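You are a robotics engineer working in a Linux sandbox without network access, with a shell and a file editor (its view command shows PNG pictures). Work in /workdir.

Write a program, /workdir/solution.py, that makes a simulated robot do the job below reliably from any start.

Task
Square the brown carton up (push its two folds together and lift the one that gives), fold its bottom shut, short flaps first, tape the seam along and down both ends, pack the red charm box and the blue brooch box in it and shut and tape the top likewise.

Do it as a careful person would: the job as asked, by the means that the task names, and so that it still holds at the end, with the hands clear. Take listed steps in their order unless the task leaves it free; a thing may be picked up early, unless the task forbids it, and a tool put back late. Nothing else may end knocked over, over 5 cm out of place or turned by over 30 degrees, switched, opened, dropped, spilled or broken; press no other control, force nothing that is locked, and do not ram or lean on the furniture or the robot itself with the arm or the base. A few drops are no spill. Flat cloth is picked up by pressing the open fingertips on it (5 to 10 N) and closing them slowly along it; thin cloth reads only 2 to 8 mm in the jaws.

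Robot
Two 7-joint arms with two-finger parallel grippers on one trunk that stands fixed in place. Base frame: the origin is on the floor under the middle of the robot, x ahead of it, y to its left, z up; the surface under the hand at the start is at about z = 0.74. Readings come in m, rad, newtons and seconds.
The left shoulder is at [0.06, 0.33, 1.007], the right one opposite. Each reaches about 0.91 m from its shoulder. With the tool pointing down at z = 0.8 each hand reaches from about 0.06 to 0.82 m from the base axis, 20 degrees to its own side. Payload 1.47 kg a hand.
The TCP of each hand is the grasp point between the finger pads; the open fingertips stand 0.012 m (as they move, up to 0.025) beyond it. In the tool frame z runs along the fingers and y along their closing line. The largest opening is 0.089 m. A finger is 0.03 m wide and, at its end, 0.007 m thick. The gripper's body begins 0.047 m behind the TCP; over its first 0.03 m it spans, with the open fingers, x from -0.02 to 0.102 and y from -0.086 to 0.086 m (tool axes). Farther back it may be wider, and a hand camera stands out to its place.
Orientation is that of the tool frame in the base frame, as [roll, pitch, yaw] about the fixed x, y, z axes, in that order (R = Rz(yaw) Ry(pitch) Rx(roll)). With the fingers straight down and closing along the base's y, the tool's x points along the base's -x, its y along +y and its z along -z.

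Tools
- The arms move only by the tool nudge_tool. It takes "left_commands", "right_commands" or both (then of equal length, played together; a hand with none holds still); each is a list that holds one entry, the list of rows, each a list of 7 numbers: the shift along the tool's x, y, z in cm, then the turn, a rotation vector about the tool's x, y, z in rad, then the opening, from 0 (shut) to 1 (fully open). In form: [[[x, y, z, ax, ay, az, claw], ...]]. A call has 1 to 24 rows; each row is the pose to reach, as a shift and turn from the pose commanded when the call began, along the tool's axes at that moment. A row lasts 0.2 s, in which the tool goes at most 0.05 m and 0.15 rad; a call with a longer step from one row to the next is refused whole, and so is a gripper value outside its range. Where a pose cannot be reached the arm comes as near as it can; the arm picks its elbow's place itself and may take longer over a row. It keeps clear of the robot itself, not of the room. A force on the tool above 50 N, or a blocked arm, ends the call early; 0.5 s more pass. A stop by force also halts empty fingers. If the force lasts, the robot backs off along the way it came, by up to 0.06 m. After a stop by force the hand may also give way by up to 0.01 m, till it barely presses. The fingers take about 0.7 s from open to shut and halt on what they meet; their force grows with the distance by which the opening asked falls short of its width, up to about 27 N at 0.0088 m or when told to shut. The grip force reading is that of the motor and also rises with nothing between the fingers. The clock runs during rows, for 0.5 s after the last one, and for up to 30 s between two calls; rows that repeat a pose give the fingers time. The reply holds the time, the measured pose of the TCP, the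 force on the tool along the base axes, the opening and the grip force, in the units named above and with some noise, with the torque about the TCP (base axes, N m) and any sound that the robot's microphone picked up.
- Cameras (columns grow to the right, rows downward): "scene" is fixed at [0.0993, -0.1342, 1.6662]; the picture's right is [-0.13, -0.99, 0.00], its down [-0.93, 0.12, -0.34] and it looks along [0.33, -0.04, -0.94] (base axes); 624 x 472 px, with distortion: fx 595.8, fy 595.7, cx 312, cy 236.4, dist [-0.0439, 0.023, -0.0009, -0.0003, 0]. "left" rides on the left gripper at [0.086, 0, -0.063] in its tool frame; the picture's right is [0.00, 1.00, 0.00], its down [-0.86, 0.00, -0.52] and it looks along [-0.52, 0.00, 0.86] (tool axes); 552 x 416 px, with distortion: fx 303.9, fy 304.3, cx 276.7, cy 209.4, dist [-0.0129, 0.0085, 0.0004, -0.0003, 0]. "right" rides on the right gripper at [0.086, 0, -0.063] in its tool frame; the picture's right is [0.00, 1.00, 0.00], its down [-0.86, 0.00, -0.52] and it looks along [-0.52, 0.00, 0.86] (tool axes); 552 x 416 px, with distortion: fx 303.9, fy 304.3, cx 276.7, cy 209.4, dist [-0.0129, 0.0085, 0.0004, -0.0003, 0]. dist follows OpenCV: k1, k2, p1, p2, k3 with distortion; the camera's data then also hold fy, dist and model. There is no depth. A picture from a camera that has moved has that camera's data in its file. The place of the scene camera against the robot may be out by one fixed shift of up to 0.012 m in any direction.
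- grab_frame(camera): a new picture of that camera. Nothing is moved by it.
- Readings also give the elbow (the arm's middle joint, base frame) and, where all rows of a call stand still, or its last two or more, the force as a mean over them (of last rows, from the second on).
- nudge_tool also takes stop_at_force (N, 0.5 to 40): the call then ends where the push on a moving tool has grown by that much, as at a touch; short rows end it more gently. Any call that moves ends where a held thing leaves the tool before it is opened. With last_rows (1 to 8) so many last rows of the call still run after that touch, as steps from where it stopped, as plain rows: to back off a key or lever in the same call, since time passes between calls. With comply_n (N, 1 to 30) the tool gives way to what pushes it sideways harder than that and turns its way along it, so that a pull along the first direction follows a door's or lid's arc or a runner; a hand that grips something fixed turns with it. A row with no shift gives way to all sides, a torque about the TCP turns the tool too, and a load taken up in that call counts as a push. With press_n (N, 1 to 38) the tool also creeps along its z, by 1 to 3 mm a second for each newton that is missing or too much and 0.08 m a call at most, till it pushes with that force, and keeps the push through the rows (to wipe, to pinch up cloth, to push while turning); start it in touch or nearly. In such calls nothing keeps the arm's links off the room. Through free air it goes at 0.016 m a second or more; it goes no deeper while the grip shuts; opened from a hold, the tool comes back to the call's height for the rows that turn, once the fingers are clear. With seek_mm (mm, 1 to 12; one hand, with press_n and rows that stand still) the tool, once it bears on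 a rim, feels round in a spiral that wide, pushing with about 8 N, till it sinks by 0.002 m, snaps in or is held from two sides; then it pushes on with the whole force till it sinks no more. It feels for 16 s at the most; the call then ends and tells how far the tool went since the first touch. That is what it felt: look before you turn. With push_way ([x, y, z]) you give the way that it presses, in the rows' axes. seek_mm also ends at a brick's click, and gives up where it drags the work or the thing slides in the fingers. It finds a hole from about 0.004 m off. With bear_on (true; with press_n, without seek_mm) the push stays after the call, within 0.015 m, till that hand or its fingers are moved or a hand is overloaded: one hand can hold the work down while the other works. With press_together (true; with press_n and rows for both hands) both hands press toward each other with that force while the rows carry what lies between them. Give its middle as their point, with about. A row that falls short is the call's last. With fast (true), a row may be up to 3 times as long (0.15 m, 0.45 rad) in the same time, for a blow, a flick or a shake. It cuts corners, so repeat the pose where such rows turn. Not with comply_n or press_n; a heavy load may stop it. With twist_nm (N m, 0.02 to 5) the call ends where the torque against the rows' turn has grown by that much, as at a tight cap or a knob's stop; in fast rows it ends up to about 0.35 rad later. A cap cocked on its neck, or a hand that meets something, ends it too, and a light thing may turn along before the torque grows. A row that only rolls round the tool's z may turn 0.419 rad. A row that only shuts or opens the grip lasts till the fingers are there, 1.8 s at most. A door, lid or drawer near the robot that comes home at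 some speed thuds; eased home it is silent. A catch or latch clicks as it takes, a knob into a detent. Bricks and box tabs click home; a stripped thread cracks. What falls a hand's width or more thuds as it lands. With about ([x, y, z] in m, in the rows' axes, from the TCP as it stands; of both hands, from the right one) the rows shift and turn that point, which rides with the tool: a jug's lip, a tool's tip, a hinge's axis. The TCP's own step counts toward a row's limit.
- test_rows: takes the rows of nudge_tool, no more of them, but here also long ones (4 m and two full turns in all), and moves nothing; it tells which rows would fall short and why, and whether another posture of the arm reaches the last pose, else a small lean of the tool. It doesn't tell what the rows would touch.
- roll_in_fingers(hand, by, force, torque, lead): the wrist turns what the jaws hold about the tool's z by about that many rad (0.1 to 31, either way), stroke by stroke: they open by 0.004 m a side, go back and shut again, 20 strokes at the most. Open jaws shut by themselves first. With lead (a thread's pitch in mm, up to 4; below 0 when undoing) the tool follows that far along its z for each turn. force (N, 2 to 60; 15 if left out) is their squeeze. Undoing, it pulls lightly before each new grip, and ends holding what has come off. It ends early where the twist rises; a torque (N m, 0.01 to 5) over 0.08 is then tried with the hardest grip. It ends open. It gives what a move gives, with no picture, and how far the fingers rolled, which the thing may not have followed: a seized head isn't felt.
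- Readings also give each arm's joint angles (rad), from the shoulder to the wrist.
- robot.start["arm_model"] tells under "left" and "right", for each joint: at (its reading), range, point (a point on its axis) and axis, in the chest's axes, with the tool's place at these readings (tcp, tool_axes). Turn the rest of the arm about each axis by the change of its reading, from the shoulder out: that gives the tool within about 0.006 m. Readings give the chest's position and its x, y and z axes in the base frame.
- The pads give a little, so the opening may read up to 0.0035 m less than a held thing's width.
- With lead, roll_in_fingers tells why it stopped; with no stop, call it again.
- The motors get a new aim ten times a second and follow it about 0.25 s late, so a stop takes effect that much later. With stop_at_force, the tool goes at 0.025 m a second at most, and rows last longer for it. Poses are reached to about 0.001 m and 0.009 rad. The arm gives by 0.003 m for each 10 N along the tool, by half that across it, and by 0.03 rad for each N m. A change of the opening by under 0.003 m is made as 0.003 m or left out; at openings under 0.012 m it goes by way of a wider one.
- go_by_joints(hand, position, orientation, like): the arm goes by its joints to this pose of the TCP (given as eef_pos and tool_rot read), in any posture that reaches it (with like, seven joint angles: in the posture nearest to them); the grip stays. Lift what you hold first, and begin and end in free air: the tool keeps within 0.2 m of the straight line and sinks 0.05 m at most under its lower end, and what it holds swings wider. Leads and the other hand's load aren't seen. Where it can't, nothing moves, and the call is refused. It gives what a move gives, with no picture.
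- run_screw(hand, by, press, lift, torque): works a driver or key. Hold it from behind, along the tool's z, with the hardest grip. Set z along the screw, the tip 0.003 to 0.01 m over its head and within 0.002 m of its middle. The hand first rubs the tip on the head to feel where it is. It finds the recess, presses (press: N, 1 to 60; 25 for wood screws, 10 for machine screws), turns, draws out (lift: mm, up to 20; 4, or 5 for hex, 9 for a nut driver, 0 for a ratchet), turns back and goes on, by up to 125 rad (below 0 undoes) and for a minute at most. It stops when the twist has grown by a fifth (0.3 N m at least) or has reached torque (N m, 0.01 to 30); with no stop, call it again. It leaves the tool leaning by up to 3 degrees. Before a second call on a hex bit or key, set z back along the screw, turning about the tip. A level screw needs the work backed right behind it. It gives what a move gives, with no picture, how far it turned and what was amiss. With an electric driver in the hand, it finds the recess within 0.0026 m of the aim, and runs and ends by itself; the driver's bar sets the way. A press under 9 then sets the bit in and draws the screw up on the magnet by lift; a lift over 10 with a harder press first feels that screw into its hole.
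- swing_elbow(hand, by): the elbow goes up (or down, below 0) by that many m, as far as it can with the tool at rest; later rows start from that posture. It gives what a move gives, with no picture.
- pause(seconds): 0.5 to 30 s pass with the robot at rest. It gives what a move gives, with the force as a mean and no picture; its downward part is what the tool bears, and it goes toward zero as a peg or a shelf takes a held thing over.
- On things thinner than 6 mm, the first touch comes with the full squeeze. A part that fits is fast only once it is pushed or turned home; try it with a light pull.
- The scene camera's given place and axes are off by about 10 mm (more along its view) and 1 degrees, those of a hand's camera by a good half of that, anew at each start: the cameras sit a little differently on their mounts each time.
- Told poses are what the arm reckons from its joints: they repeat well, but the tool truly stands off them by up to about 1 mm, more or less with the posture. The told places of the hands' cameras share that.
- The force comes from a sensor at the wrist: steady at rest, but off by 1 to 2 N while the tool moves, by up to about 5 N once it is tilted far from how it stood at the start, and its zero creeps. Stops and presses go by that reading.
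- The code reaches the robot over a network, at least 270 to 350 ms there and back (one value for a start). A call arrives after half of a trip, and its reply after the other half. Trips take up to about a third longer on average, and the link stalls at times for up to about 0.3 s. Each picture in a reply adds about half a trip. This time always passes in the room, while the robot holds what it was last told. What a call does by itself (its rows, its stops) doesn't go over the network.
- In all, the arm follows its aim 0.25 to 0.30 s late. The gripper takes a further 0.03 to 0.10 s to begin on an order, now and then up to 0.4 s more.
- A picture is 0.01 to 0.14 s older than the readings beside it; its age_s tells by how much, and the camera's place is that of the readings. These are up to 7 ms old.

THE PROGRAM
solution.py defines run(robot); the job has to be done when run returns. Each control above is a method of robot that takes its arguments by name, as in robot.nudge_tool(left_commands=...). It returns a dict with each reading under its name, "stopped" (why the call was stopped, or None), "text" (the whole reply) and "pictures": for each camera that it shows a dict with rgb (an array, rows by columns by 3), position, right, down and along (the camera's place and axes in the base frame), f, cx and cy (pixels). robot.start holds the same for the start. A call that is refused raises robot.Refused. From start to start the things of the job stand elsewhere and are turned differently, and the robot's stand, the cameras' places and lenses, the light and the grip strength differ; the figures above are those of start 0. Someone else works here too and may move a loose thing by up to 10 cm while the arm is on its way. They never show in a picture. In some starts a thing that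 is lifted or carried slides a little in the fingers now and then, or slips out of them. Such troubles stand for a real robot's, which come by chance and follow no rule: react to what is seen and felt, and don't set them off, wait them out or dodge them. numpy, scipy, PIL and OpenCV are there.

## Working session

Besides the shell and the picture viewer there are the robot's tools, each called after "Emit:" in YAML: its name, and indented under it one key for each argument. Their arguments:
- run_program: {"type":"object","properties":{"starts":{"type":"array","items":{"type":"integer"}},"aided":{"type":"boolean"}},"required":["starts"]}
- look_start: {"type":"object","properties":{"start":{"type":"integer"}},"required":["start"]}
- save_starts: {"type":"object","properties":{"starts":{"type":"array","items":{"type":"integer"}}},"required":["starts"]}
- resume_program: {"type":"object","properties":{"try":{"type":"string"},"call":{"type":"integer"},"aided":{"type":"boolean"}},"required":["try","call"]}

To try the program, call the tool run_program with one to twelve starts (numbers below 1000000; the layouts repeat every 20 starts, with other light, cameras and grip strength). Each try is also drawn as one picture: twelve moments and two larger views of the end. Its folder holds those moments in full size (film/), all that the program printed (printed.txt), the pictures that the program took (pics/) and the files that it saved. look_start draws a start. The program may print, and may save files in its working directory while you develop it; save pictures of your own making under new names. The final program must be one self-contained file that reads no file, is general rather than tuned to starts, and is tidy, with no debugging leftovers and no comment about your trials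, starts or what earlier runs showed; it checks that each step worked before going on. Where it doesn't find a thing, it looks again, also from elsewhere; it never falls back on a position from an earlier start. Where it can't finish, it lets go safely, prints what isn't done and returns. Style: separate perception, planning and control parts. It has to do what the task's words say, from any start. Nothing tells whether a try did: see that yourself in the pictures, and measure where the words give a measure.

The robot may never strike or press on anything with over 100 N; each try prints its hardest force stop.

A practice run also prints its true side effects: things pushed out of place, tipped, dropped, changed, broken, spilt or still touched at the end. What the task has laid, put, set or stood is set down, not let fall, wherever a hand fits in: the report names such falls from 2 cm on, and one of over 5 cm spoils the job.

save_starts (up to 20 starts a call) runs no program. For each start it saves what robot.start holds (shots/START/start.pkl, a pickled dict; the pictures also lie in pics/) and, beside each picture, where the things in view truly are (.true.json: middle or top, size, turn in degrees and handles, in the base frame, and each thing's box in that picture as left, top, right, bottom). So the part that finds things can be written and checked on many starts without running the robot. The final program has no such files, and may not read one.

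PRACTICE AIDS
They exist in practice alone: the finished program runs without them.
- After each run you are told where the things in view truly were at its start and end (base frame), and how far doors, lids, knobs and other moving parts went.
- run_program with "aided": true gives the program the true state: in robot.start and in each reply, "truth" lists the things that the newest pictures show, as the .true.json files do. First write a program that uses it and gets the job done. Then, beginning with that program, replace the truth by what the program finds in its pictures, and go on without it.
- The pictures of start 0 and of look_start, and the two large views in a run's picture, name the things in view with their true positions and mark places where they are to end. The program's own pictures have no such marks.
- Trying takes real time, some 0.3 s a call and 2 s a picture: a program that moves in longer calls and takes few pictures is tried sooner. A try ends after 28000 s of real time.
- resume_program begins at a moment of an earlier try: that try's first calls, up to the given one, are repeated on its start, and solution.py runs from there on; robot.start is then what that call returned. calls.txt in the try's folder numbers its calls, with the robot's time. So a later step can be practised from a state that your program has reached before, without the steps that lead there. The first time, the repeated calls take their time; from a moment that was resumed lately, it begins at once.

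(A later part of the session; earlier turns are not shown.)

Emit:
run_program:
  starts: [97,98,100,102,103,107,112,113,115,116,136,139]

```text
start 97: the program ran to its end; ended at 1207 s after 706 calls; force stops 0; side effects: none; picture: runs/086_start97/film.png
truly, at the start (base frame, m): brown carton middle [0.419, -0.039, 0.742], turned -88.0 degrees; red charm box middle [0.576, 0.195, 0.755], turned -24.0 degrees; brown carton inside top [0.374, -0.041, 0.818], turned -88.0 degrees; blue brooch box middle [0.42, 0.144, 0.757], turned 123.0 degrees; brown carton back wall middle [0.423, -0.189, 0.751], turned to 178.0 degrees (shut 90.0, open 0.0); brown carton back top flap middle [0.512, -0.187, 0.751], turned to 0.0 degrees (shut 90.0, open 0.0); brown carton back bottom flap middle [0.334, -0.192, 0.751], turned to 0.0 degrees (shut 90.0, open 0.0); brown carton left wall middle [0.418, -0.009, 0.748], turned to 2.0 degrees (shut 90.0, open 0.0); brown carton front top flap middle [0.507, -0.037, 0.742], turned to 0.0 degrees (shut 90.0, open 0.0); brown carton front bottom flap middle [0.33, -0.042, 0.742], turned to 0.0 degrees (shut 90.0, open 0.0); brown carton left top flap middle [0.503, -0.007, 0.748], turned to 0.0 degrees (shut 90.0, open 0.0); brown carton left bottom flap middle [0.333, -0.012, 0.748], turned to 0.0 degrees (shut 90.0, open 0.0); red tape gun middle [0.503, -0.403, 0.769], turned 0.0 degrees; carton leaflet middle [0.8, -0.066, 0.873], turned -93.0 degrees
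truly, at the end (base frame, m): brown carton middle [0.495, -0.147, 0.792], turned 18.0 degrees; brown carton left top flap middle [0.456, -0.239, 0.839], turned to 89.9 degrees (shut 90.0, open 0.0); brown carton back top flap middle [0.537, -0.254, 0.843], turned to 90.2 degrees (shut 90.0, open 0.0); brown carton left wall middle [0.421, -0.252, 0.792], turned to 87.4 degrees (shut 90.0, open 0.0); red tape gun middle [0.5, -0.403, 0.769], turned 3.0 degrees; brown carton front top flap middle [0.507, -0.183, 0.843], turned to 90.2 degrees (shut 90.0, open 0.0)
truly, parts that move: brown carton back wall turns from 90 (shut) to 0 (open) degrees: 178 at the start, 45 to 178 on the way, 92.6 at the end; brown carton back top flap turns from 90 (shut) to 0 (open) degrees: 0 at the start, -2.4 to 90.3 on the way, 90.2 at the end; brown carton back bottom flap turns from 90 (shut) to 0 (open) degrees: 0 at the start, -0.7 to 90.3 on the way, 90.1 at the end; brown carton left wall turns from 90 (shut) to 0 (open) degrees: 2 at the start, 2 to 135 on the way, 87.4 at the end; brown carton front top flap turns from 90 (shut) to 0 (open) degrees: 0 at the start, -2.4 to 90.2 on the way, 90.2 at the end; brown carton front bottom flap turns from 90 (shut) to 0 (open) degrees: 0 at the start, -2.4 to 90.7 on the way, 90.1 at the end; brown carton left top flap turns from 90 (shut) to 0 (open) degrees: 0 at the start, 0 to 128.9 on the way, 89.9 at the end; brown carton left bottom flap turns from 90 (shut) to 0 (open) degrees: 0 at the start, 0 to 125.7 on the way, 89.9 at the end
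Could not pack the red box yet: the red box has moved

start 98: the program ran to its end; ended at 1160 s after 651 calls; force stops 0; side effects: none; picture: runs/086_start98/film.png
truly, at the start (base frame, m): brown carton middle [0.56, -0.093, 0.742], turned -97.0 degrees; red charm box middle [0.704, 0.07, 0.755], turned 66.0 degrees; brown carton inside top [0.516, -0.088, 0.818], turned -97.0 degrees; blue brooch box middle [0.557, 0.104, 0.757], turned -14.0 degrees; brown carton back bottom flap middle [0.454, -0.231, 0.751], turned to 0.0 degrees (shut 90.0, open 0.0); brown carton back wall middle [0.542, -0.242, 0.751], turned to 178.0 degrees (shut 90.0, open 0.0); brown carton front bottom flap middle [0.472, -0.082, 0.742], turned to 0.0 degrees (shut 90.0, open 0.0); brown carton left bottom flap middle [0.479, -0.053, 0.748], turned to 0.0 degrees (shut 90.0, open 0.0); brown carton left wall middle [0.564, -0.063, 0.748], turned to 2.0 degrees (shut 90.0, open 0.0); brown carton back top flap middle [0.63, -0.252, 0.751], turned to 0.0 degrees (shut 90.0, open 0.0); brown carton front top flap middle [0.648, -0.104, 0.742], turned to 0.0 degrees (shut 90.0, open 0.0); red tape gun middle [0.55, -0.457, 0.769], turned -2.0 degrees; brown carton left top flap middle [0.648, -0.073, 0.748], turned to 0.0 degrees (shut 90.0, open 0.0)
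truly, at the end (base frame, m): brown carton middle [0.557, -0.104, 0.792], turned 163.0 degrees; brown carton right top flap middle [0.51, -0.009, 0.839], turned to 90.0 degrees (shut 90.0, open 0.0); brown carton back top flap middle [0.584, 0.008, 0.843], turned to 90.3 degrees (shut 90.0, open 0.0); brown carton right wall middle [0.473, 0.001, 0.792], turned to 87.4 degrees (shut 90.0, open 0.0); brown carton front top flap middle [0.568, -0.068, 0.843], turned to 90.3 degrees (shut 90.0, open 0.0)
truly, parts that move: brown carton back bottom flap turns from 90 (shut) to 0 (open) degrees: 0 at the start, -0.3 to 90.7 on the way, 90.1 at the end; brown carton back wall turns from 90 (shut) to 0 (open) degrees: 178 at the start, 45 to 178 on the way, 92.6 at the end; brown carton front bottom flap turns from 90 (shut) to 0 (open) degrees: 0 at the start, -2.4 to 90.3 on the way, 90.1 at the end; brown carton left bottom flap turns from 90 (shut) to 0 (open) degrees: 0 at the start, 0 to 129.7 on the way, 89.7 at the end; brown carton left wall turns from 90 (shut) to 0 (open) degrees: 2 at the start, 2 to 135 on the way, 87.4 at the end; brown carton back top flap turns from 90 (shut) to 0 (open) degrees: 0 at the start, -0.2 to 90.3 on the way, 90.3 at the end; brown carton front top flap turns from 90 (shut) to 0 (open) degrees: 0 at the start, -2.3 to 90.3 on the way, 90.3 at the end; brown carton left top flap turns from 90 (shut) to 0 (open) degrees: 0 at the start, 0 to 126.6 on the way, 90 at the end

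start 100: the program ran to its end; ended at 1202 s after 672 calls; force stops 0; side effects: none; picture: runs/086_start100/film.png
truly, at the start (base frame, m): brown carton middle [0.413, -0.212, 0.742], turned -109.0 degrees; red charm box middle [0.511, 0.015, 0.755], turned 173.0 degrees; brown carton inside top [0.371, -0.198, 0.818], turned -109.0 degrees; blue brooch box middle [0.338, -0.003, 0.757], turned 3.0 degrees; brown carton back top flap middle [0.449, -0.383, 0.751], turned to 0.0 degrees (shut 90.0, open 0.0); brown carton back wall middle [0.365, -0.354, 0.751], turned to 178.0 degrees (shut 90.0, open 0.0); brown carton front top flap middle [0.497, -0.241, 0.742], turned to 0.0 degrees (shut 90.0, open 0.0); red tape gun middle [0.385, -0.55, 0.769], turned 1.0 degrees; brown carton left top flap middle [0.503, -0.211, 0.748], turned to 0.0 degrees (shut 90.0, open 0.0); carton leaflet middle [0.668, -0.22, 0.873], turned -88.0 degrees; brown carton back bottom flap middle [0.281, -0.326, 0.751], turned to 0.0 degrees (shut 90.0, open 0.0); brown carton left wall middle [0.423, -0.184, 0.748], turned to 2.0 degrees (shut 90.0, open 0.0); brown carton front bottom flap middle [0.329, -0.184, 0.742], turned to 0.0 degrees (shut 90.0, open 0.0); brown carton left bottom flap middle [0.342, -0.156, 0.748], turned to 0.0 degrees (shut 90.0, open 0.0)
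truly, at the end (base frame, m): brown carton middle [0.342, -0.064, 0.792], turned 47.0 degrees; brown carton front top flap middle [0.37, -0.09, 0.843], turned to 90.3 degrees (shut 90.0, open 0.0); brown carton right top flap middle [0.447, -0.065, 0.839], turned to 90.0 degrees (shut 90.0, open 0.0); brown carton back top flap middle [0.43, -0.139, 0.843], turned to 90.3 degrees (shut 90.0, open 0.0); brown carton left top flap middle [0.353, -0.164, 0.839], turned to 90.0 degrees (shut 90.0, open 0.0); red tape gun middle [0.381, -0.552, 0.769], turned 4.0 degrees; brown carton right wall middle [0.472, -0.036, 0.792], turned to 88.0 degrees (shut 90.0, open 0.0)
truly, parts that move: brown carton back top flap turns from 90 (shut) to 0 (open) degrees: 0 at the start, 0 to 90.3 on the way, 90.3 at the end; brown carton back wall turns from 90 (shut) to 0 (open) degrees: 178 at the start, 45 to 178 on the way, 92 at the end; brown carton front top flap turns from 90 (shut) to 0 (open) degrees: 0 at the start, -2.2 to 90.7 on the way, 90.3 at the end; brown carton left top flap turns from 90 (shut) to 0 (open) degrees: 0 at the start, 0 to 127.4 on the way, 90 at the end; brown carton back bottom flap turns from 90 (shut) to 0 (open) degrees: 0 at the start, -2.3 to 90.3 on the way, 90.1 at the end; brown carton left wall turns from 90 (shut) to 0 (open) degrees: 2 at the start, 2 to 135 on the way, 88 at the end; brown carton front bottom flap turns from 90 (shut) to 0 (open) degrees: 0 at the start, 0 to 90.7 on the way, 90.1 at the end; brown carton left bottom flap turns from 90 (shut) to 0 (open) degrees: 0 at the start, 0 to 140.1 on the way, 89.9 at the end

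start 102: the program ran to its end; ended at 1280 s after 687 calls; force stops 0; side effects: none; picture: runs/086_start102/film.png
truly, at the start (base frame, m): brown carton middle [0.363, -0.117, 0.742], turned -71.0 degrees; red charm box middle [0.615, 0.036, 0.755], turned 85.0 degrees; brown carton inside top [0.321, -0.131, 0.818], turned -71.0 degrees; blue brooch box middle [0.484, 0.072, 0.757], turned -131.0 degrees; carton leaflet middle [0.713, -0.245, 0.873], turned -94.0 degrees; brown carton back top flap middle [0.496, -0.23, 0.751], turned to 0.0 degrees (shut 90.0, open 0.0); brown carton back wall middle [0.412, -0.259, 0.751], turned to 178.0 degrees (shut 90.0, open 0.0); brown carton left top flap middle [0.434, -0.061, 0.748], turned to 0.0 degrees (shut 90.0, open 0.0); brown carton front top flap middle [0.447, -0.088, 0.742], turned to 0.0 degrees (shut 90.0, open 0.0); brown carton back bottom flap middle [0.327, -0.287, 0.751], turned to 0.0 degrees (shut 90.0, open 0.0); red tape gun middle [0.389, -0.503, 0.769], turned -1.0 degrees; brown carton left wall middle [0.354, -0.088, 0.748], turned to 2.0 degrees (shut 90.0, open 0.0); brown carton left bottom flap middle [0.273, -0.116, 0.748], turned to 0.0 degrees (shut 90.0, open 0.0); brown carton front bottom flap middle [0.279, -0.145, 0.742], turned to 0.0 degrees (shut 90.0, open 0.0)
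truly, at the end (base frame, m): brown carton middle [0.384, -0.188, 0.792], turned 23.0 degrees; red tape gun middle [0.387, -0.504, 0.769], turned 1.0 degrees; brown carton left top flap middle [0.353, -0.283, 0.839], turned to 90.0 degrees (shut 90.0, open 0.0); brown carton back top flap middle [0.435, -0.292, 0.843], turned to 90.2 degrees (shut 90.0, open 0.0)
truly, parts that move: brown carton back top flap turns from 90 (shut) to 0 (open) degrees: 0 at the start, -1.8 to 90.3 on the way, 90.2 at the end; brown carton back wall turns from 90 (shut) to 0 (open) degrees: 178 at the start, 45 to 178 on the way, 92.6 at the end; brown carton left top flap turns from 90 (shut) to 0 (open) degrees: 0 at the start, 0 to 128.4 on the way, 90 at the end; brown carton front top flap turns from 90 (shut) to 0 (open) degrees: 0 at the start, -2.3 to 90.7 on the way, 90.3 at the end; brown carton back bottom flap turns from 90 (shut) to 0 (open) degrees: 0 at the start, -2.3 to 90.3 on the way, 90 at the end; brown carton left wall turns from 90 (shut) to 0 (open) degrees: 2 at the start, 2 to 135 on the way, 87.4 at the end; brown carton left bottom flap turns from 90 (shut) to 0 (open) degrees: 0 at the start, 0 to 128.7 on the way, 89.9 at the end; brown carton front bottom flap turns from 90 (shut) to 0 (open) degrees: 0 at the start, -0.1 to 90.7 on the way, 90.1 at the end
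Could not pack the blue box yet: the left arm did not get through: stopped (left hand): the held thing left the tool; the commanded pose is now the measured one

start 103: the program ran to its end; ended at 1184 s after 696 calls; force stops 0; side effects: order brooch was dropped, not set down; picture: runs/086_start103/film.png
truly, at the start (base frame, m): brown carton middle [0.545, -0.128, 0.742], turned -96.0 degrees; red charm box middle [0.623, 0.004, 0.755], turned -94.0 degrees; brown carton inside top [0.501, -0.124, 0.818], turned -96.0 degrees; blue brooch box middle [0.608, 0.129, 0.757], turned 67.0 degrees; brown carton left bottom flap middle [0.463, -0.09, 0.748], turned to 0.0 degrees (shut 90.0, open 0.0); brown carton back bottom flap middle [0.442, -0.269, 0.751], turned to 0.0 degrees (shut 90.0, open 0.0); brown carton left wall middle [0.548, -0.098, 0.748], turned to 2.0 degrees (shut 90.0, open 0.0); brown carton front bottom flap middle [0.457, -0.119, 0.742], turned to 0.0 degrees (shut 90.0, open 0.0); brown carton back wall middle [0.53, -0.277, 0.751], turned to 178.0 degrees (shut 90.0, open 0.0); brown carton left top flap middle [0.632, -0.106, 0.748], turned to 0.0 degrees (shut 90.0, open 0.0); brown carton back top flap middle [0.619, -0.286, 0.751], turned to 0.0 degrees (shut 90.0, open 0.0); brown carton front top flap middle [0.633, -0.137, 0.742], turned to 0.0 degrees (shut 90.0, open 0.0); red tape gun middle [0.543, -0.492, 0.769], turned -1.0 degrees
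truly, at the end (base frame, m): brown carton middle [0.365, -0.311, 0.792], turned 85.0 degrees; red charm box middle [0.436, -0.27, 0.762], turned -47.0 degrees; brown carton inside top [0.442, -0.317, 0.748], turned 85.0 degrees; blue brooch box middle [0.538, -0.078, 0.782], turned 50.0 degrees; brown carton left top flap middle [0.434, -0.42, 0.877], turned to 0.0 degrees (shut 90.0, open 0.0); brown carton front top flap middle [0.366, -0.311, 0.881], turned to 0.6 degrees (shut 90.0, open 0.0); brown carton back top flap middle [0.519, -0.316, 0.881], turned to -0.2 degrees (shut 90.0, open 0.0); brown carton left wall middle [0.434, -0.42, 0.792], turned to 87.4 degrees (shut 90.0, open 0.0); brown carton right top flap middle [0.451, -0.207, 0.877], turned to -0.1 degrees (shut 90.0, open 0.0)
truly, parts that move: brown carton left bottom flap turns from 90 (shut) to 0 (open) degrees: 0 at the start, 0 to 127.5 on the way, 89.9 at the end; brown carton back bottom flap turns from 90 (shut) to 0 (open) degrees: 0 at the start, -2.3 to 90.3 on the way, 90.2 at the end; brown carton left wall turns from 90 (shut) to 0 (open) degrees: 2 at the start, 2 to 135 on the way, 87.4 at the end; brown carton front bottom flap turns from 90 (shut) to 0 (open) degrees: 0 at the start, -0.6 to 90.7 on the way, 90.2 at the end; brown carton back wall turns from 90 (shut) to 0 (open) degrees: 178 at the start, 45 to 178 on the way, 92.6 at the end; brown carton left top flap turns from 90 (shut) to 0 (open) degrees: 0 at the start, 0 to 0 on the way, 0 at the end; brown carton back top flap turns from 90 (shut) to 0 (open) degrees: 0 at the start, -2.4 to 1.4 on the way, -0.2 at the end; brown carton front top flap turns from 90 (shut) to 0 (open) degrees: 0 at the start, -0.2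 to 1.2 on the way, 0.6 at the end
Could not pack the red box yet: stopped in row 5 (left hand): the held thing left the tool; the commanded pose is now the measured one
Could not pack the blue box yet: the left arm did not get through: stopped (left hand): the held thing left the tool; the commanded pose is now the measured one
Could not pack the blue box yet: the blue box was not found
Could not pack the blue box yet: the blue box was not found
Could not pack the blue box yet: the blue box was not found
Could not pack the blue box yet: the blue box was not found
Not done: pack the blue box; fold the top's short flaps; fold the top's long flaps; take the tape gun; tape the top; put the tape gun back

start 107: the program ran to its end; ended at 1149 s after 664 calls; force stops 0; side effects: none; picture: runs/086_start107/film.png
truly, at the start (base frame, m): brown carton middle [0.53, -0.108, 0.742], turned -94.0 degrees; red charm box middle [0.533, 0.141, 0.755], turned 62.0 degrees; brown carton inside top [0.485, -0.104, 0.818], turned -94.0 degrees; blue brooch box middle [0.403, 0.087, 0.757], turned 12.0 degrees; brown carton back bottom flap middle [0.431, -0.251, 0.751], turned to 0.0 degrees (shut 90.0, open 0.0); brown carton back wall middle [0.519, -0.257, 0.751], turned to 178.0 degrees (shut 90.0, open 0.0); brown carton front bottom flap middle [0.441, -0.101, 0.742], turned to 0.0 degrees (shut 90.0, open 0.0); brown carton back top flap middle [0.608, -0.264, 0.751], turned to 0.0 degrees (shut 90.0, open 0.0); brown carton left bottom flap middle [0.447, -0.071, 0.748], turned to 0.0 degrees (shut 90.0, open 0.0); brown carton left wall middle [0.532, -0.078, 0.748], turned to 2.0 degrees (shut 90.0, open 0.0); red tape gun middle [0.562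, -0.443, 0.769], turned 7.0 degrees; brown carton front top flap middle [0.619, -0.114, 0.742], turned to 0.0 degrees (shut 90.0, open 0.0); brown carton left top flap middle [0.617, -0.084, 0.748], turned to 0.0 degrees (shut 90.0, open 0.0); carton leaflet middle [0.778, -0.107, 0.873], turned -80.0 degrees
truly, at the end (base frame, m): brown carton middle [0.527, -0.329, 0.792], turned -161.0 degrees; brown carton right top flap middle [0.433, -0.279, 0.839], turned to 89.9 degrees (shut 90.0, open 0.0); brown carton front top flap middle [0.514, -0.293, 0.843], turned to 90.3 degrees (shut 90.0, open 0.0); brown carton right wall middle [0.398, -0.293, 0.792], turned to 87.4 degrees (shut 90.0, open 0.0); brown carton back top flap middle [0.483, -0.222, 0.843], turned to 90.2 degrees (shut 90.0, open 0.0)
truly, parts that move: brown carton back bottom flap turns from 90 (shut) to 0 (open) degrees: 0 at the start, -1.1 to 90.7 on the way, 90 at the end; brown carton back wall turns from 90 (shut) to 0 (open) degrees: 178 at the start, 45 to 178 on the way, 92.6 at the end; brown carton front bottom flap turns from 90 (shut) to 0 (open) degrees: 0 at the start, -2.1 to 90.3 on the way, 90 at the end; brown carton back top flap turns from 90 (shut) to 0 (open) degrees: 0 at the start, -0.7 to 90.4 on the way, 90.2 at the end; brown carton left bottom flap turns from 90 (shut) to 0 (open) degrees: 0 at the start, 0 to 129.2 on the way, 89.7 at the end; brown carton left wall turns from 90 (shut) to 0 (open) degrees: 2 at the start, 2 to 135 on the way, 87.4 at the end; brown carton front top flap turns from 90 (shut) to 0 (open) degrees: 0 at the start, -2.4 to 90.3 on the way, 90.3 at the end; brown carton left top flap turns from 90 (shut) to 0 (open) degrees: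 0 at the start, 0 to 127.1 on the way, 89.9 at the end

start 112: the program ran to its end; ended at 1237 s after 682 calls; force stops 0; side effects: none; picture: runs/086_start112/film.png
truly, at the start (base frame, m): brown carton middle [0.522, -0.129, 0.742], turned -114.0 degrees; red charm box middle [0.547, 0.11, 0.755], turned 18.0 degrees; brown carton inside top [0.481, -0.111, 0.818], turned -114.0 degrees; blue brooch box middle [0.37, 0.041, 0.757], turned 8.0 degrees; brown carton back wall middle [0.462, -0.266, 0.751], turned to 178.0 degrees (shut 90.0, open 0.0); brown carton back top flap middle [0.544, -0.302, 0.751], turned to 0.0 degrees (shut 90.0, open 0.0); brown carton back bottom flap middle [0.381, -0.231, 0.751], turned to 0.0 degrees (shut 90.0, open 0.0); red tape gun middle [0.454, -0.466, 0.769], turned -1.0 degrees; brown carton front top flap middle [0.604, -0.165, 0.742], turned to 0.0 degrees (shut 90.0, open 0.0); brown carton left wall middle [0.534, -0.102, 0.748], turned to 2.0 degrees (shut 90.0, open 0.0); brown carton left top flap middle [0.612, -0.136, 0.748], turned to 0.0 degrees (shut 90.0, open 0.0); carton leaflet middle [0.76, -0.229, 0.873], turned -97.0 degrees; brown carton front bottom flap middle [0.441, -0.094, 0.742], turned to 0.0 degrees (shut 90.0, open 0.0); brown carton left bottom flap middle [0.456, -0.068, 0.748], turned to 0.0 degrees (shut 90.0, open 0.0)
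truly, at the end (base frame, m): brown carton middle [0.539, -0.274, 0.792], turned -154.0 degrees; red tape gun middle [0.455, -0.467, 0.769], turned 0.0 degrees; brown carton right top flap middle [0.44, -0.236, 0.839], turned to 90.0 degrees (shut 90.0, open 0.0)
truly, parts that move: brown carton back wall turns from 90 (shut) to 0 (open) degrees: 178 at the start, 45 to 178 on the way, 92.6 at the end; brown carton back top flap turns from 90 (shut) to 0 (open) degrees: 0 at the start, 0 to 90.7 on the way, 90.3 at the end; brown carton back bottom flap turns from 90 (shut) to 0 (open) degrees: 0 at the start, -2.3 to 90.3 on the way, 90 at the end; brown carton front top flap turns from 90 (shut) to 0 (open) degrees: 0 at the start, -2.1 to 90.3 on the way, 90.3 at the end; brown carton left wall turns from 90 (shut) to 0 (open) degrees: 2 at the start, 2 to 135 on the way, 87.4 at the end; brown carton left top flap turns from 90 (shut) to 0 (open) degrees: 0 at the start, 0 to 127.9 on the way, 90 at the end; brown carton front bottom flap turns from 90 (shut) to 0 (open) degrees: 0 at the start, -0.5 to 90.7 on the way, 90 at the end; brown carton left bottom flap turns from 90 (shut) to 0 (open) degrees: 0 at the start, 0 to 134.6 on the way, 89.7 at the end

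start 113: the program ran to its end; ended at 1278 s after 700 calls; force stops 0; side effects: none; picture: runs/086_start113/film.png
truly, at the start (base frame, m): brown carton middle [0.456, -0.121, 0.742], turned -80.0 degrees; red charm box middle [0.556, 0.121, 0.755], turned 121.0 degrees; brown carton inside top [0.412, -0.129, 0.818], turned -80.0 degrees; blue brooch box middle [0.359, 0.096, 0.757], turned 169.0 degrees; brown carton back bottom flap middle [0.395, -0.285, 0.751], turned to 0.0 degrees (shut 90.0, open 0.0); brown carton back wall middle [0.482, -0.269, 0.751], turned to 178.0 degrees (shut 90.0, open 0.0); brown carton front bottom flap middle [0.368, -0.137, 0.742], turned to 0.0 degrees (shut 90.0, open 0.0); brown carton left bottom flap middle [0.367, -0.107, 0.748], turned to 0.0 degrees (shut 90.0, open 0.0); brown carton left wall middle [0.45, -0.092, 0.748], turned to 2.0 degrees (shut 90.0, open 0.0); brown carton left top flap middle [0.534, -0.077, 0.748], turned to 0.0 degrees (shut 90.0, open 0.0); brown carton back top flap middle [0.57, -0.253, 0.751], turned to 0.0 degrees (shut 90.0, open 0.0); brown carton front top flap middle [0.543, -0.106, 0.742], turned to 0.0 degrees (shut 90.0, open 0.0); red tape gun middle [0.468, -0.461, 0.769], turned 3.0 degrees; carton leaflet middle [0.752, -0.096, 0.873], turned -88.0 degrees
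truly, at the end (base frame, m): brown carton middle [0.457, -0.149, 0.792], turned 26.0 degrees; brown carton left top flap middle [0.432, -0.245, 0.839], turned to 90.0 degrees (shut 90.0, open 0.0); red tape gun middle [0.463, -0.464, 0.769], turned 6.0 degrees; brown carton back top flap middle [0.514, -0.249, 0.843], turned to 90.3 degrees (shut 90.0, open 0.0)
truly, parts that move: brown carton back bottom flap turns from 90 (shut) to 0 (open) degrees: 0 at the start, -2.3 to 90.3 on the way, 90 at the end; brown carton back wall turns from 90 (shut) to 0 (open) degrees: 178 at the start, 45 to 178 on the way, 92.6 at the end; brown carton front bottom flap turns from 90 (shut) to 0 (open) degrees: 0 at the start, -0.4 to 90.7 on the way, 90.2 at the end; brown carton left bottom flap turns from 90 (shut) to 0 (open) degrees: 0 at the start, 0 to 123.5 on the way, 89.9 at the end; brown carton left wall turns from 90 (shut) to 0 (open) degrees: 2 at the start, 2 to 135 on the way, 87.4 at the end; brown carton left top flap turns from 90 (shut) to 0 (open) degrees: 0 at the start, 0 to 127.1 on the way, 90 at the end; brown carton back top flap turns from 90 (shut) to 0 (open) degrees: 0 at the start, -2.3 to 90.3 on the way, 90.3 at the end; brown carton front top flap turns from 90 (shut) to 0 (open) degrees: 0 at the start, -1.9 to 90.3 on the way, 90.3 at the end
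Could not pack the blue box yet: the blue box has moved

start 115: the program ran to its end; ended at 1221 s after 684 calls; force stops 0; side effects: none; picture: runs/086_start115/film.png
truly, at the start (base frame, m): brown carton middle [0.448, -0.182, 0.742], turned -95.0 degrees; red charm box middle [0.649, 0.038, 0.755], turned -127.0 degrees; brown carton inside top [0.403, -0.178, 0.818], turned -95.0 degrees; blue brooch box middle [0.405, 0.05, 0.757], turned 0.0 degrees; brown carton back bottom flap middle [0.346, -0.324, 0.751], turned to 0.0 degrees (shut 90.0, open 0.0); brown carton back wall middle [0.435, -0.332, 0.751], turned to 178.0 degrees (shut 90.0, open 0.0); brown carton front bottom flap middle [0.359, -0.175, 0.742], turned to 0.0 degrees (shut 90.0, open 0.0); brown carton left bottom flap middle [0.365, -0.145, 0.748], turned to 0.0 degrees (shut 90.0, open 0.0); brown carton left wall middle [0.45, -0.152, 0.748], turned to 2.0 degrees (shut 90.0, open 0.0); brown carton back top flap middle [0.523, -0.339, 0.751], turned to 0.0 degrees (shut 90.0, open 0.0); brown carton left top flap middle [0.535, -0.159, 0.748], turned to 0.0 degrees (shut 90.0, open 0.0); brown carton front top flap middle [0.536, -0.19, 0.742], turned to 0.0 degrees (shut 90.0, open 0.0); red tape gun middle [0.463, -0.548, 0.769], turned 4.0 degrees
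truly, at the end (base frame, m): brown carton middle [0.346, -0.097, 0.792], turned 43.0 degrees; brown carton front top flap middle [0.372, -0.125, 0.843], turned to 90.3 degrees (shut 90.0, open 0.0); brown carton right top flap middle [0.452, -0.105, 0.839], turned to 90.0 degrees (shut 90.0, open 0.0); brown carton back top flap middle [0.429, -0.177, 0.843], turned to 90.3 degrees (shut 90.0, open 0.0); red tape gun middle [0.457, -0.547, 0.769], turned 6.0 degrees; brown carton right wall middle [0.479, -0.078, 0.792], turned to 87.4 degrees (shut 90.0, open 0.0); brown carton left top flap middle [0.349, -0.196, 0.839], turned to 90.0 degrees (shut 90.0, open 0.0)
truly, parts that move: brown carton back bottom flap turns from 90 (shut) to 0 (open) degrees: 0 at the start, -0.3 to 90.7 on the way, 90.1 at the end; brown carton back wall turns from 90 (shut) to 0 (open) degrees: 178 at the start, 45 to 178 on the way, 92.6 at the end; brown carton front bottom flap turns from 90 (shut) to 0 (open) degrees: 0 at the start, -2.2 to 90.5 on the way, 90.1 at the end; brown carton left bottom flap turns from 90 (shut) to 0 (open) degrees: 0 at the start, 0 to 134.6 on the way, 89.9 at the end; brown carton left wall turns from 90 (shut) to 0 (open) degrees: 2 at the start, 2 to 135 on the way, 87.4 at the end; brown carton back top flap turns from 90 (shut) to 0 (open) degrees: 0 at the start, -1.7 to 90.3 on the way, 90.3 at the end; brown carton left top flap turns from 90 (shut) to 0 (open) degrees: 0 at the start, 0 to 127 on the way, 90 at the end; brown carton front top flap turns from 90 (shut) to 0 (open) degrees: 0 at the start, -2.3 to 90.7 on the way, 90.3 at the end

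start 116: the program ran to its end; ended at 1154 s after 650 calls; force stops 0; side effects: none; picture: runs/086_start116/film.png
truly, at the start (base frame, m): brown carton middle [0.481, -0.127, 0.742], turned -79.0 degrees; red charm box middle [0.568, 0.12, 0.755], turned -103.0 degrees; brown carton inside top [0.438, -0.136, 0.818], turned -79.0 degrees; blue brooch box middle [0.411, 0.075, 0.757], turned -149.0 degrees; brown carton left bottom flap middle [0.392, -0.115, 0.748], turned to 0.0 degrees (shut 90.0, open 0.0); brown carton front bottom flap middle [0.394, -0.145, 0.742], turned to 0.0 degrees (shut 90.0, open 0.0); brown carton back bottom flap middle [0.424, -0.292, 0.751], turned to 0.0 degrees (shut 90.0, open 0.0); brown carton left wall middle [0.475, -0.098, 0.748], turned to 2.0 degrees (shut 90.0, open 0.0); brown carton back wall middle [0.511, -0.274, 0.751], turned to 178.0 degrees (shut 90.0, open 0.0); brown carton left top flap middle [0.559, -0.081, 0.748], turned to 0.0 degrees (shut 90.0, open 0.0); brown carton front top flap middle [0.568, -0.11, 0.742], turned to 0.0 degrees (shut 90.0, open 0.0); brown carton back top flap middle [0.598, -0.257, 0.751], turned to 0.0 degrees (shut 90.0, open 0.0); red tape gun middle [0.533, -0.453, 0.769], turned 5.0 degrees
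truly, at the end (base frame, m): brown carton middle [0.518, -0.228, 0.792], turned -149.0 degrees
truly, parts that move: brown carton left bottom flap turns from 90 (shut) to 0 (open) degrees: 0 at the start, 0 to 137.3 on the way, 89.7 at the end; brown carton front bottom flap turns from 90 (shut) to 0 (open) degrees: 0 at the start, 0 to 90.3 on the way, 90 at the end; brown carton back bottom flap turns from 90 (shut) to 0 (open) degrees: 0 at the start, -2.4 to 90.7 on the way, 90.1 at the end; brown carton left wall turns from 90 (shut) to 0 (open) degrees: 2 at the start, 2 to 135 on the way, 87.7 at the end; brown carton back wall turns from 90 (shut) to 0 (open) degrees: 178 at the start, 45 to 178 on the way, 92.3 at the end; brown carton left top flap turns from 90 (shut) to 0 (open) degrees: 0 at the start, 0 to 127.3 on the way, 90 at the end; brown carton front top flap turns from 90 (shut) to 0 (open) degrees: 0 at the start, 0 to 90.3 on the way, 90.2 at the end; brown carton back top flap turns from 90 (shut) to 0 (open) degrees: 0 at the start, -2.2 to 90.6 on the way, 90.3 at the end

start 136: the program ran to its end; ended at 1112 s after 634 calls; force stops 0; side effects: none; picture: runs/086_start136/film.png
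truly, at the start (base frame, m): brown carton middle [0.481, -0.127, 0.742], turned -79.0 degrees; red charm box middle [0.568, 0.12, 0.755], turned -103.0 degrees; brown carton inside top [0.438, -0.136, 0.818], turned -79.0 degrees; blue brooch box middle [0.411, 0.075, 0.757], turned -149.0 degrees; brown carton back bottom flap middle [0.424, -0.292, 0.751], turned to 0.0 degrees (shut 90.0, open 0.0); brown carton front bottom flap middle [0.394, -0.145, 0.742], turned to 0.0 degrees (shut 90.0, open 0.0); brown carton left bottom flap middle [0.392, -0.115, 0.748], turned to 0.0 degrees (shut 90.0, open 0.0); brown carton back wall middle [0.511, -0.274, 0.751], turned to 178.0 degrees (shut 90.0, open 0.0); brown carton left wall middle [0.475, -0.098, 0.748], turned to 2.0 degrees (shut 90.0, open 0.0); brown carton back top flap middle [0.598, -0.257, 0.751], turned to 0.0 degrees (shut 90.0, open 0.0); brown carton left top flap middle [0.559, -0.081, 0.748], turned to 0.0 degrees (shut 90.0, open 0.0); brown carton front top flap middle [0.568, -0.11, 0.742], turned to 0.0 degrees (shut 90.0, open 0.0); red tape gun middle [0.533, -0.453, 0.769], turned 5.0 degrees
truly, at the end (base frame, m): brown carton middle [0.499, -0.335, 0.792], turned -161.0 degrees; brown carton right top flap middle [0.406, -0.285, 0.839], turned to 90.0 degrees (shut 90.0, open 0.0); brown carton front top flap middle [0.487, -0.299, 0.843], turned to 90.3 degrees (shut 90.0, open 0.0); brown carton right wall middle [0.37, -0.299, 0.792], turned to 87.4 degrees (shut 90.0, open 0.0); brown carton back top flap middle [0.455, -0.229, 0.843], turned to 90.3 degrees (shut 90.0, open 0.0); brown carton left top flap middle [0.536, -0.243, 0.839], turned to 90.0 degrees (shut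 90.0, open 0.0)
truly, parts that move: brown carton back bottom flap turns from 90 (shut) to 0 (open) degrees: 0 at the start, -0.2 to 90.7 on the way, 90.2 at the end; brown carton front bottom flap turns from 90 (shut) to 0 (open) degrees: 0 at the start, -2.4 to 90.3 on the way, 90 at the end; brown carton left bottom flap turns from 90 (shut) to 0 (open) degrees: 0 at the start, 0 to 125.1 on the way, 89.7 at the end; brown carton back wall turns from 90 (shut) to 0 (open) degrees: 178 at the start, 45 to 178 on the way, 92.6 at the end; brown carton left wall turns from 90 (shut) to 0 (open) degrees: 2 at the start, 2 to 135 on the way, 87.4 at the end; brown carton back top flap turns from 90 (shut) to 0 (open) degrees: 0 at the start, -0.3 to 90.3 on the way, 90.3 at the end; brown carton left top flap turns from 90 (shut) to 0 (open) degrees: 0 at the start, 0 to 127.8 on the way, 90 at the end; brown carton front top flap turns from 90 (shut) to 0 (open) degrees: 0 at the start, -1.7 to 90.3 on the way, 90.3 at the end

start 139: the program ran to its end; ended at 1219 s after 694 calls; force stops 0; side effects: none; picture: runs/086_start139/film.png
truly, at the start (base frame, m): brown carton middle [0.44, -0.206, 0.742], turned -83.0 degrees; red charm box middle [0.503, 0.003, 0.755], turned 86.0 degrees; brown carton inside top [0.395, -0.211, 0.818], turned -83.0 degrees; blue brooch box middle [0.375, 0.026, 0.757], turned 56.0 degrees; brown carton back bottom flap middle [0.37, -0.365, 0.751], turned to 0.0 degrees (shut 90.0, open 0.0); brown carton back wall middle [0.458, -0.354, 0.751], turned to 178.0 degrees (shut 90.0, open 0.0); red tape gun middle [0.446, -0.53, 0.769], turned -1.0 degrees; brown carton back top flap middle [0.546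, -0.343, 0.751], turned to 0.0 degrees (shut 90.0, open 0.0); brown carton front bottom flap middle [0.351, -0.216, 0.742], turned to 0.0 degrees (shut 90.0, open 0.0); brown carton left bottom flap middle [0.352, -0.186, 0.748], turned to 0.0 degrees (shut 90.0, open 0.0); brown carton left wall middle [0.436, -0.176, 0.748], turned to 2.0 degrees (shut 90.0, open 0.0); brown carton front top flap middle [0.528, -0.195, 0.742], turned to 0.0 degrees (shut 90.0, open 0.0); brown carton left top flap middle [0.52, -0.165, 0.748], turned to 0.0 degrees (shut 90.0, open 0.0)
truly, at the end (base frame, m): brown carton middle [0.432, -0.2, 0.792], turned 22.0 degrees; red tape gun middle [0.442, -0.529, 0.769], turned 0.0 degrees; brown carton left top flap middle [0.4, -0.295, 0.839], turned to 89.9 degrees (shut 90.0, open 0.0); brown carton back top flap middle [0.481, -0.305, 0.843], turned to 90.3 degrees (shut 90.0, open 0.0)
truly, parts that move: brown carton back bottom flap turns from 90 (shut) to 0 (open) degrees: 0 at the start, -2.3 to 90.3 on the way, 90 at the end; brown carton back wall turns from 90 (shut) to 0 (open) degrees: 178 at the start, 45 to 178 on the way, 92.1 at the end; brown carton back top flap turns from 90 (shut) to 0 (open) degrees: 0 at the start, -2.2 to 90.3 on the way, 90.3 at the end; brown carton front bottom flap turns from 90 (shut) to 0 (open) degrees: 0 at the start, -0.2 to 90.7 on the way, 90.1 at the end; brown carton left bottom flap turns from 90 (shut) to 0 (open) degrees: 0 at the start, 0 to 129.8 on the way, 89.9 at the end; brown carton left wall turns from 90 (shut) to 0 (open) degrees: 2 at the start, 2 to 135 on the way, 87.9 at the end; brown carton front top flap turns from 90 (shut) to 0 (open) degrees: 0 at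 the start, -0.7 to 90.3 on the way, 90.1 at the end; brown carton left top flap turns from 90 (shut) to 0 (open) degrees: 0 at the start, 0 to 129.2 on the way, 89.9 at the end
```

```bash
cd /workdir && md5sum solution.py bak/solution_086.py && wc -l src/*.py && ls runs | tail -15 && ls runs/086_start103 runs/086_start103/film && cat runs/086_start103/printed.txt
```

```text
8481c7d4a49ce1a8d7b113a6d26b24c6  solution.py
8481c7d4a49ce1a8d7b113a6d26b24c6  bak/solution_086.py
   160 src/10_geometry.py
   129 src/20_robot_model.py
   370 src/25_things.py
   171 src/30_views.py
   258 src/35_finding.py
    84 src/40_watching.py
   185 src/50_motion_planning.py
   278 src/55_skills.py
   296 src/60_tactics.py
   136 src/70_hands.py
    81 src/75_mover.py
   143 src/78_worker.py
    51 src/79_taper.py
   426 src/80_job.py
     2 src/90_run.py
  2770 total
084_start61
084_start79
085_start119
086_start100
086_start102
086_start103
086_start107
086_start112
086_start113
086_start115
086_start116
086_start136
086_start139
086_start97
086_start98
runs/086_start103:
calls.txt
film
film.png
pics
printed.txt
solution.py

runs/086_start103/film:
00_0s.png
01_148s.png
02_300s.png
03_538s.png
04_719s.png
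05_778s.png
06_895s.png
07_942s.png
08_1037s.png
09_1114s.png
10_1179s.png
11_1184s.png
Could not pack the red box yet: stopped in row 5 (left hand): the held thing left the tool; the commanded pose is now the measured one
Could not pack the blue box yet: the left arm did not get through: stopped (left hand): the held thing left the tool; the commanded pose is now the measured one
Could not pack the blue box yet: the blue box was not found
Could not pack the blue box yet: the blue box was not found
Could not pack the blue box yet: the blue box was not found
Could not pack the blue box yet: the blue box was not found
Not done: pack the blue box; fold the top's short flaps; fold the top's long flaps; take the tape gun; tape the top; put the tape gun back
```

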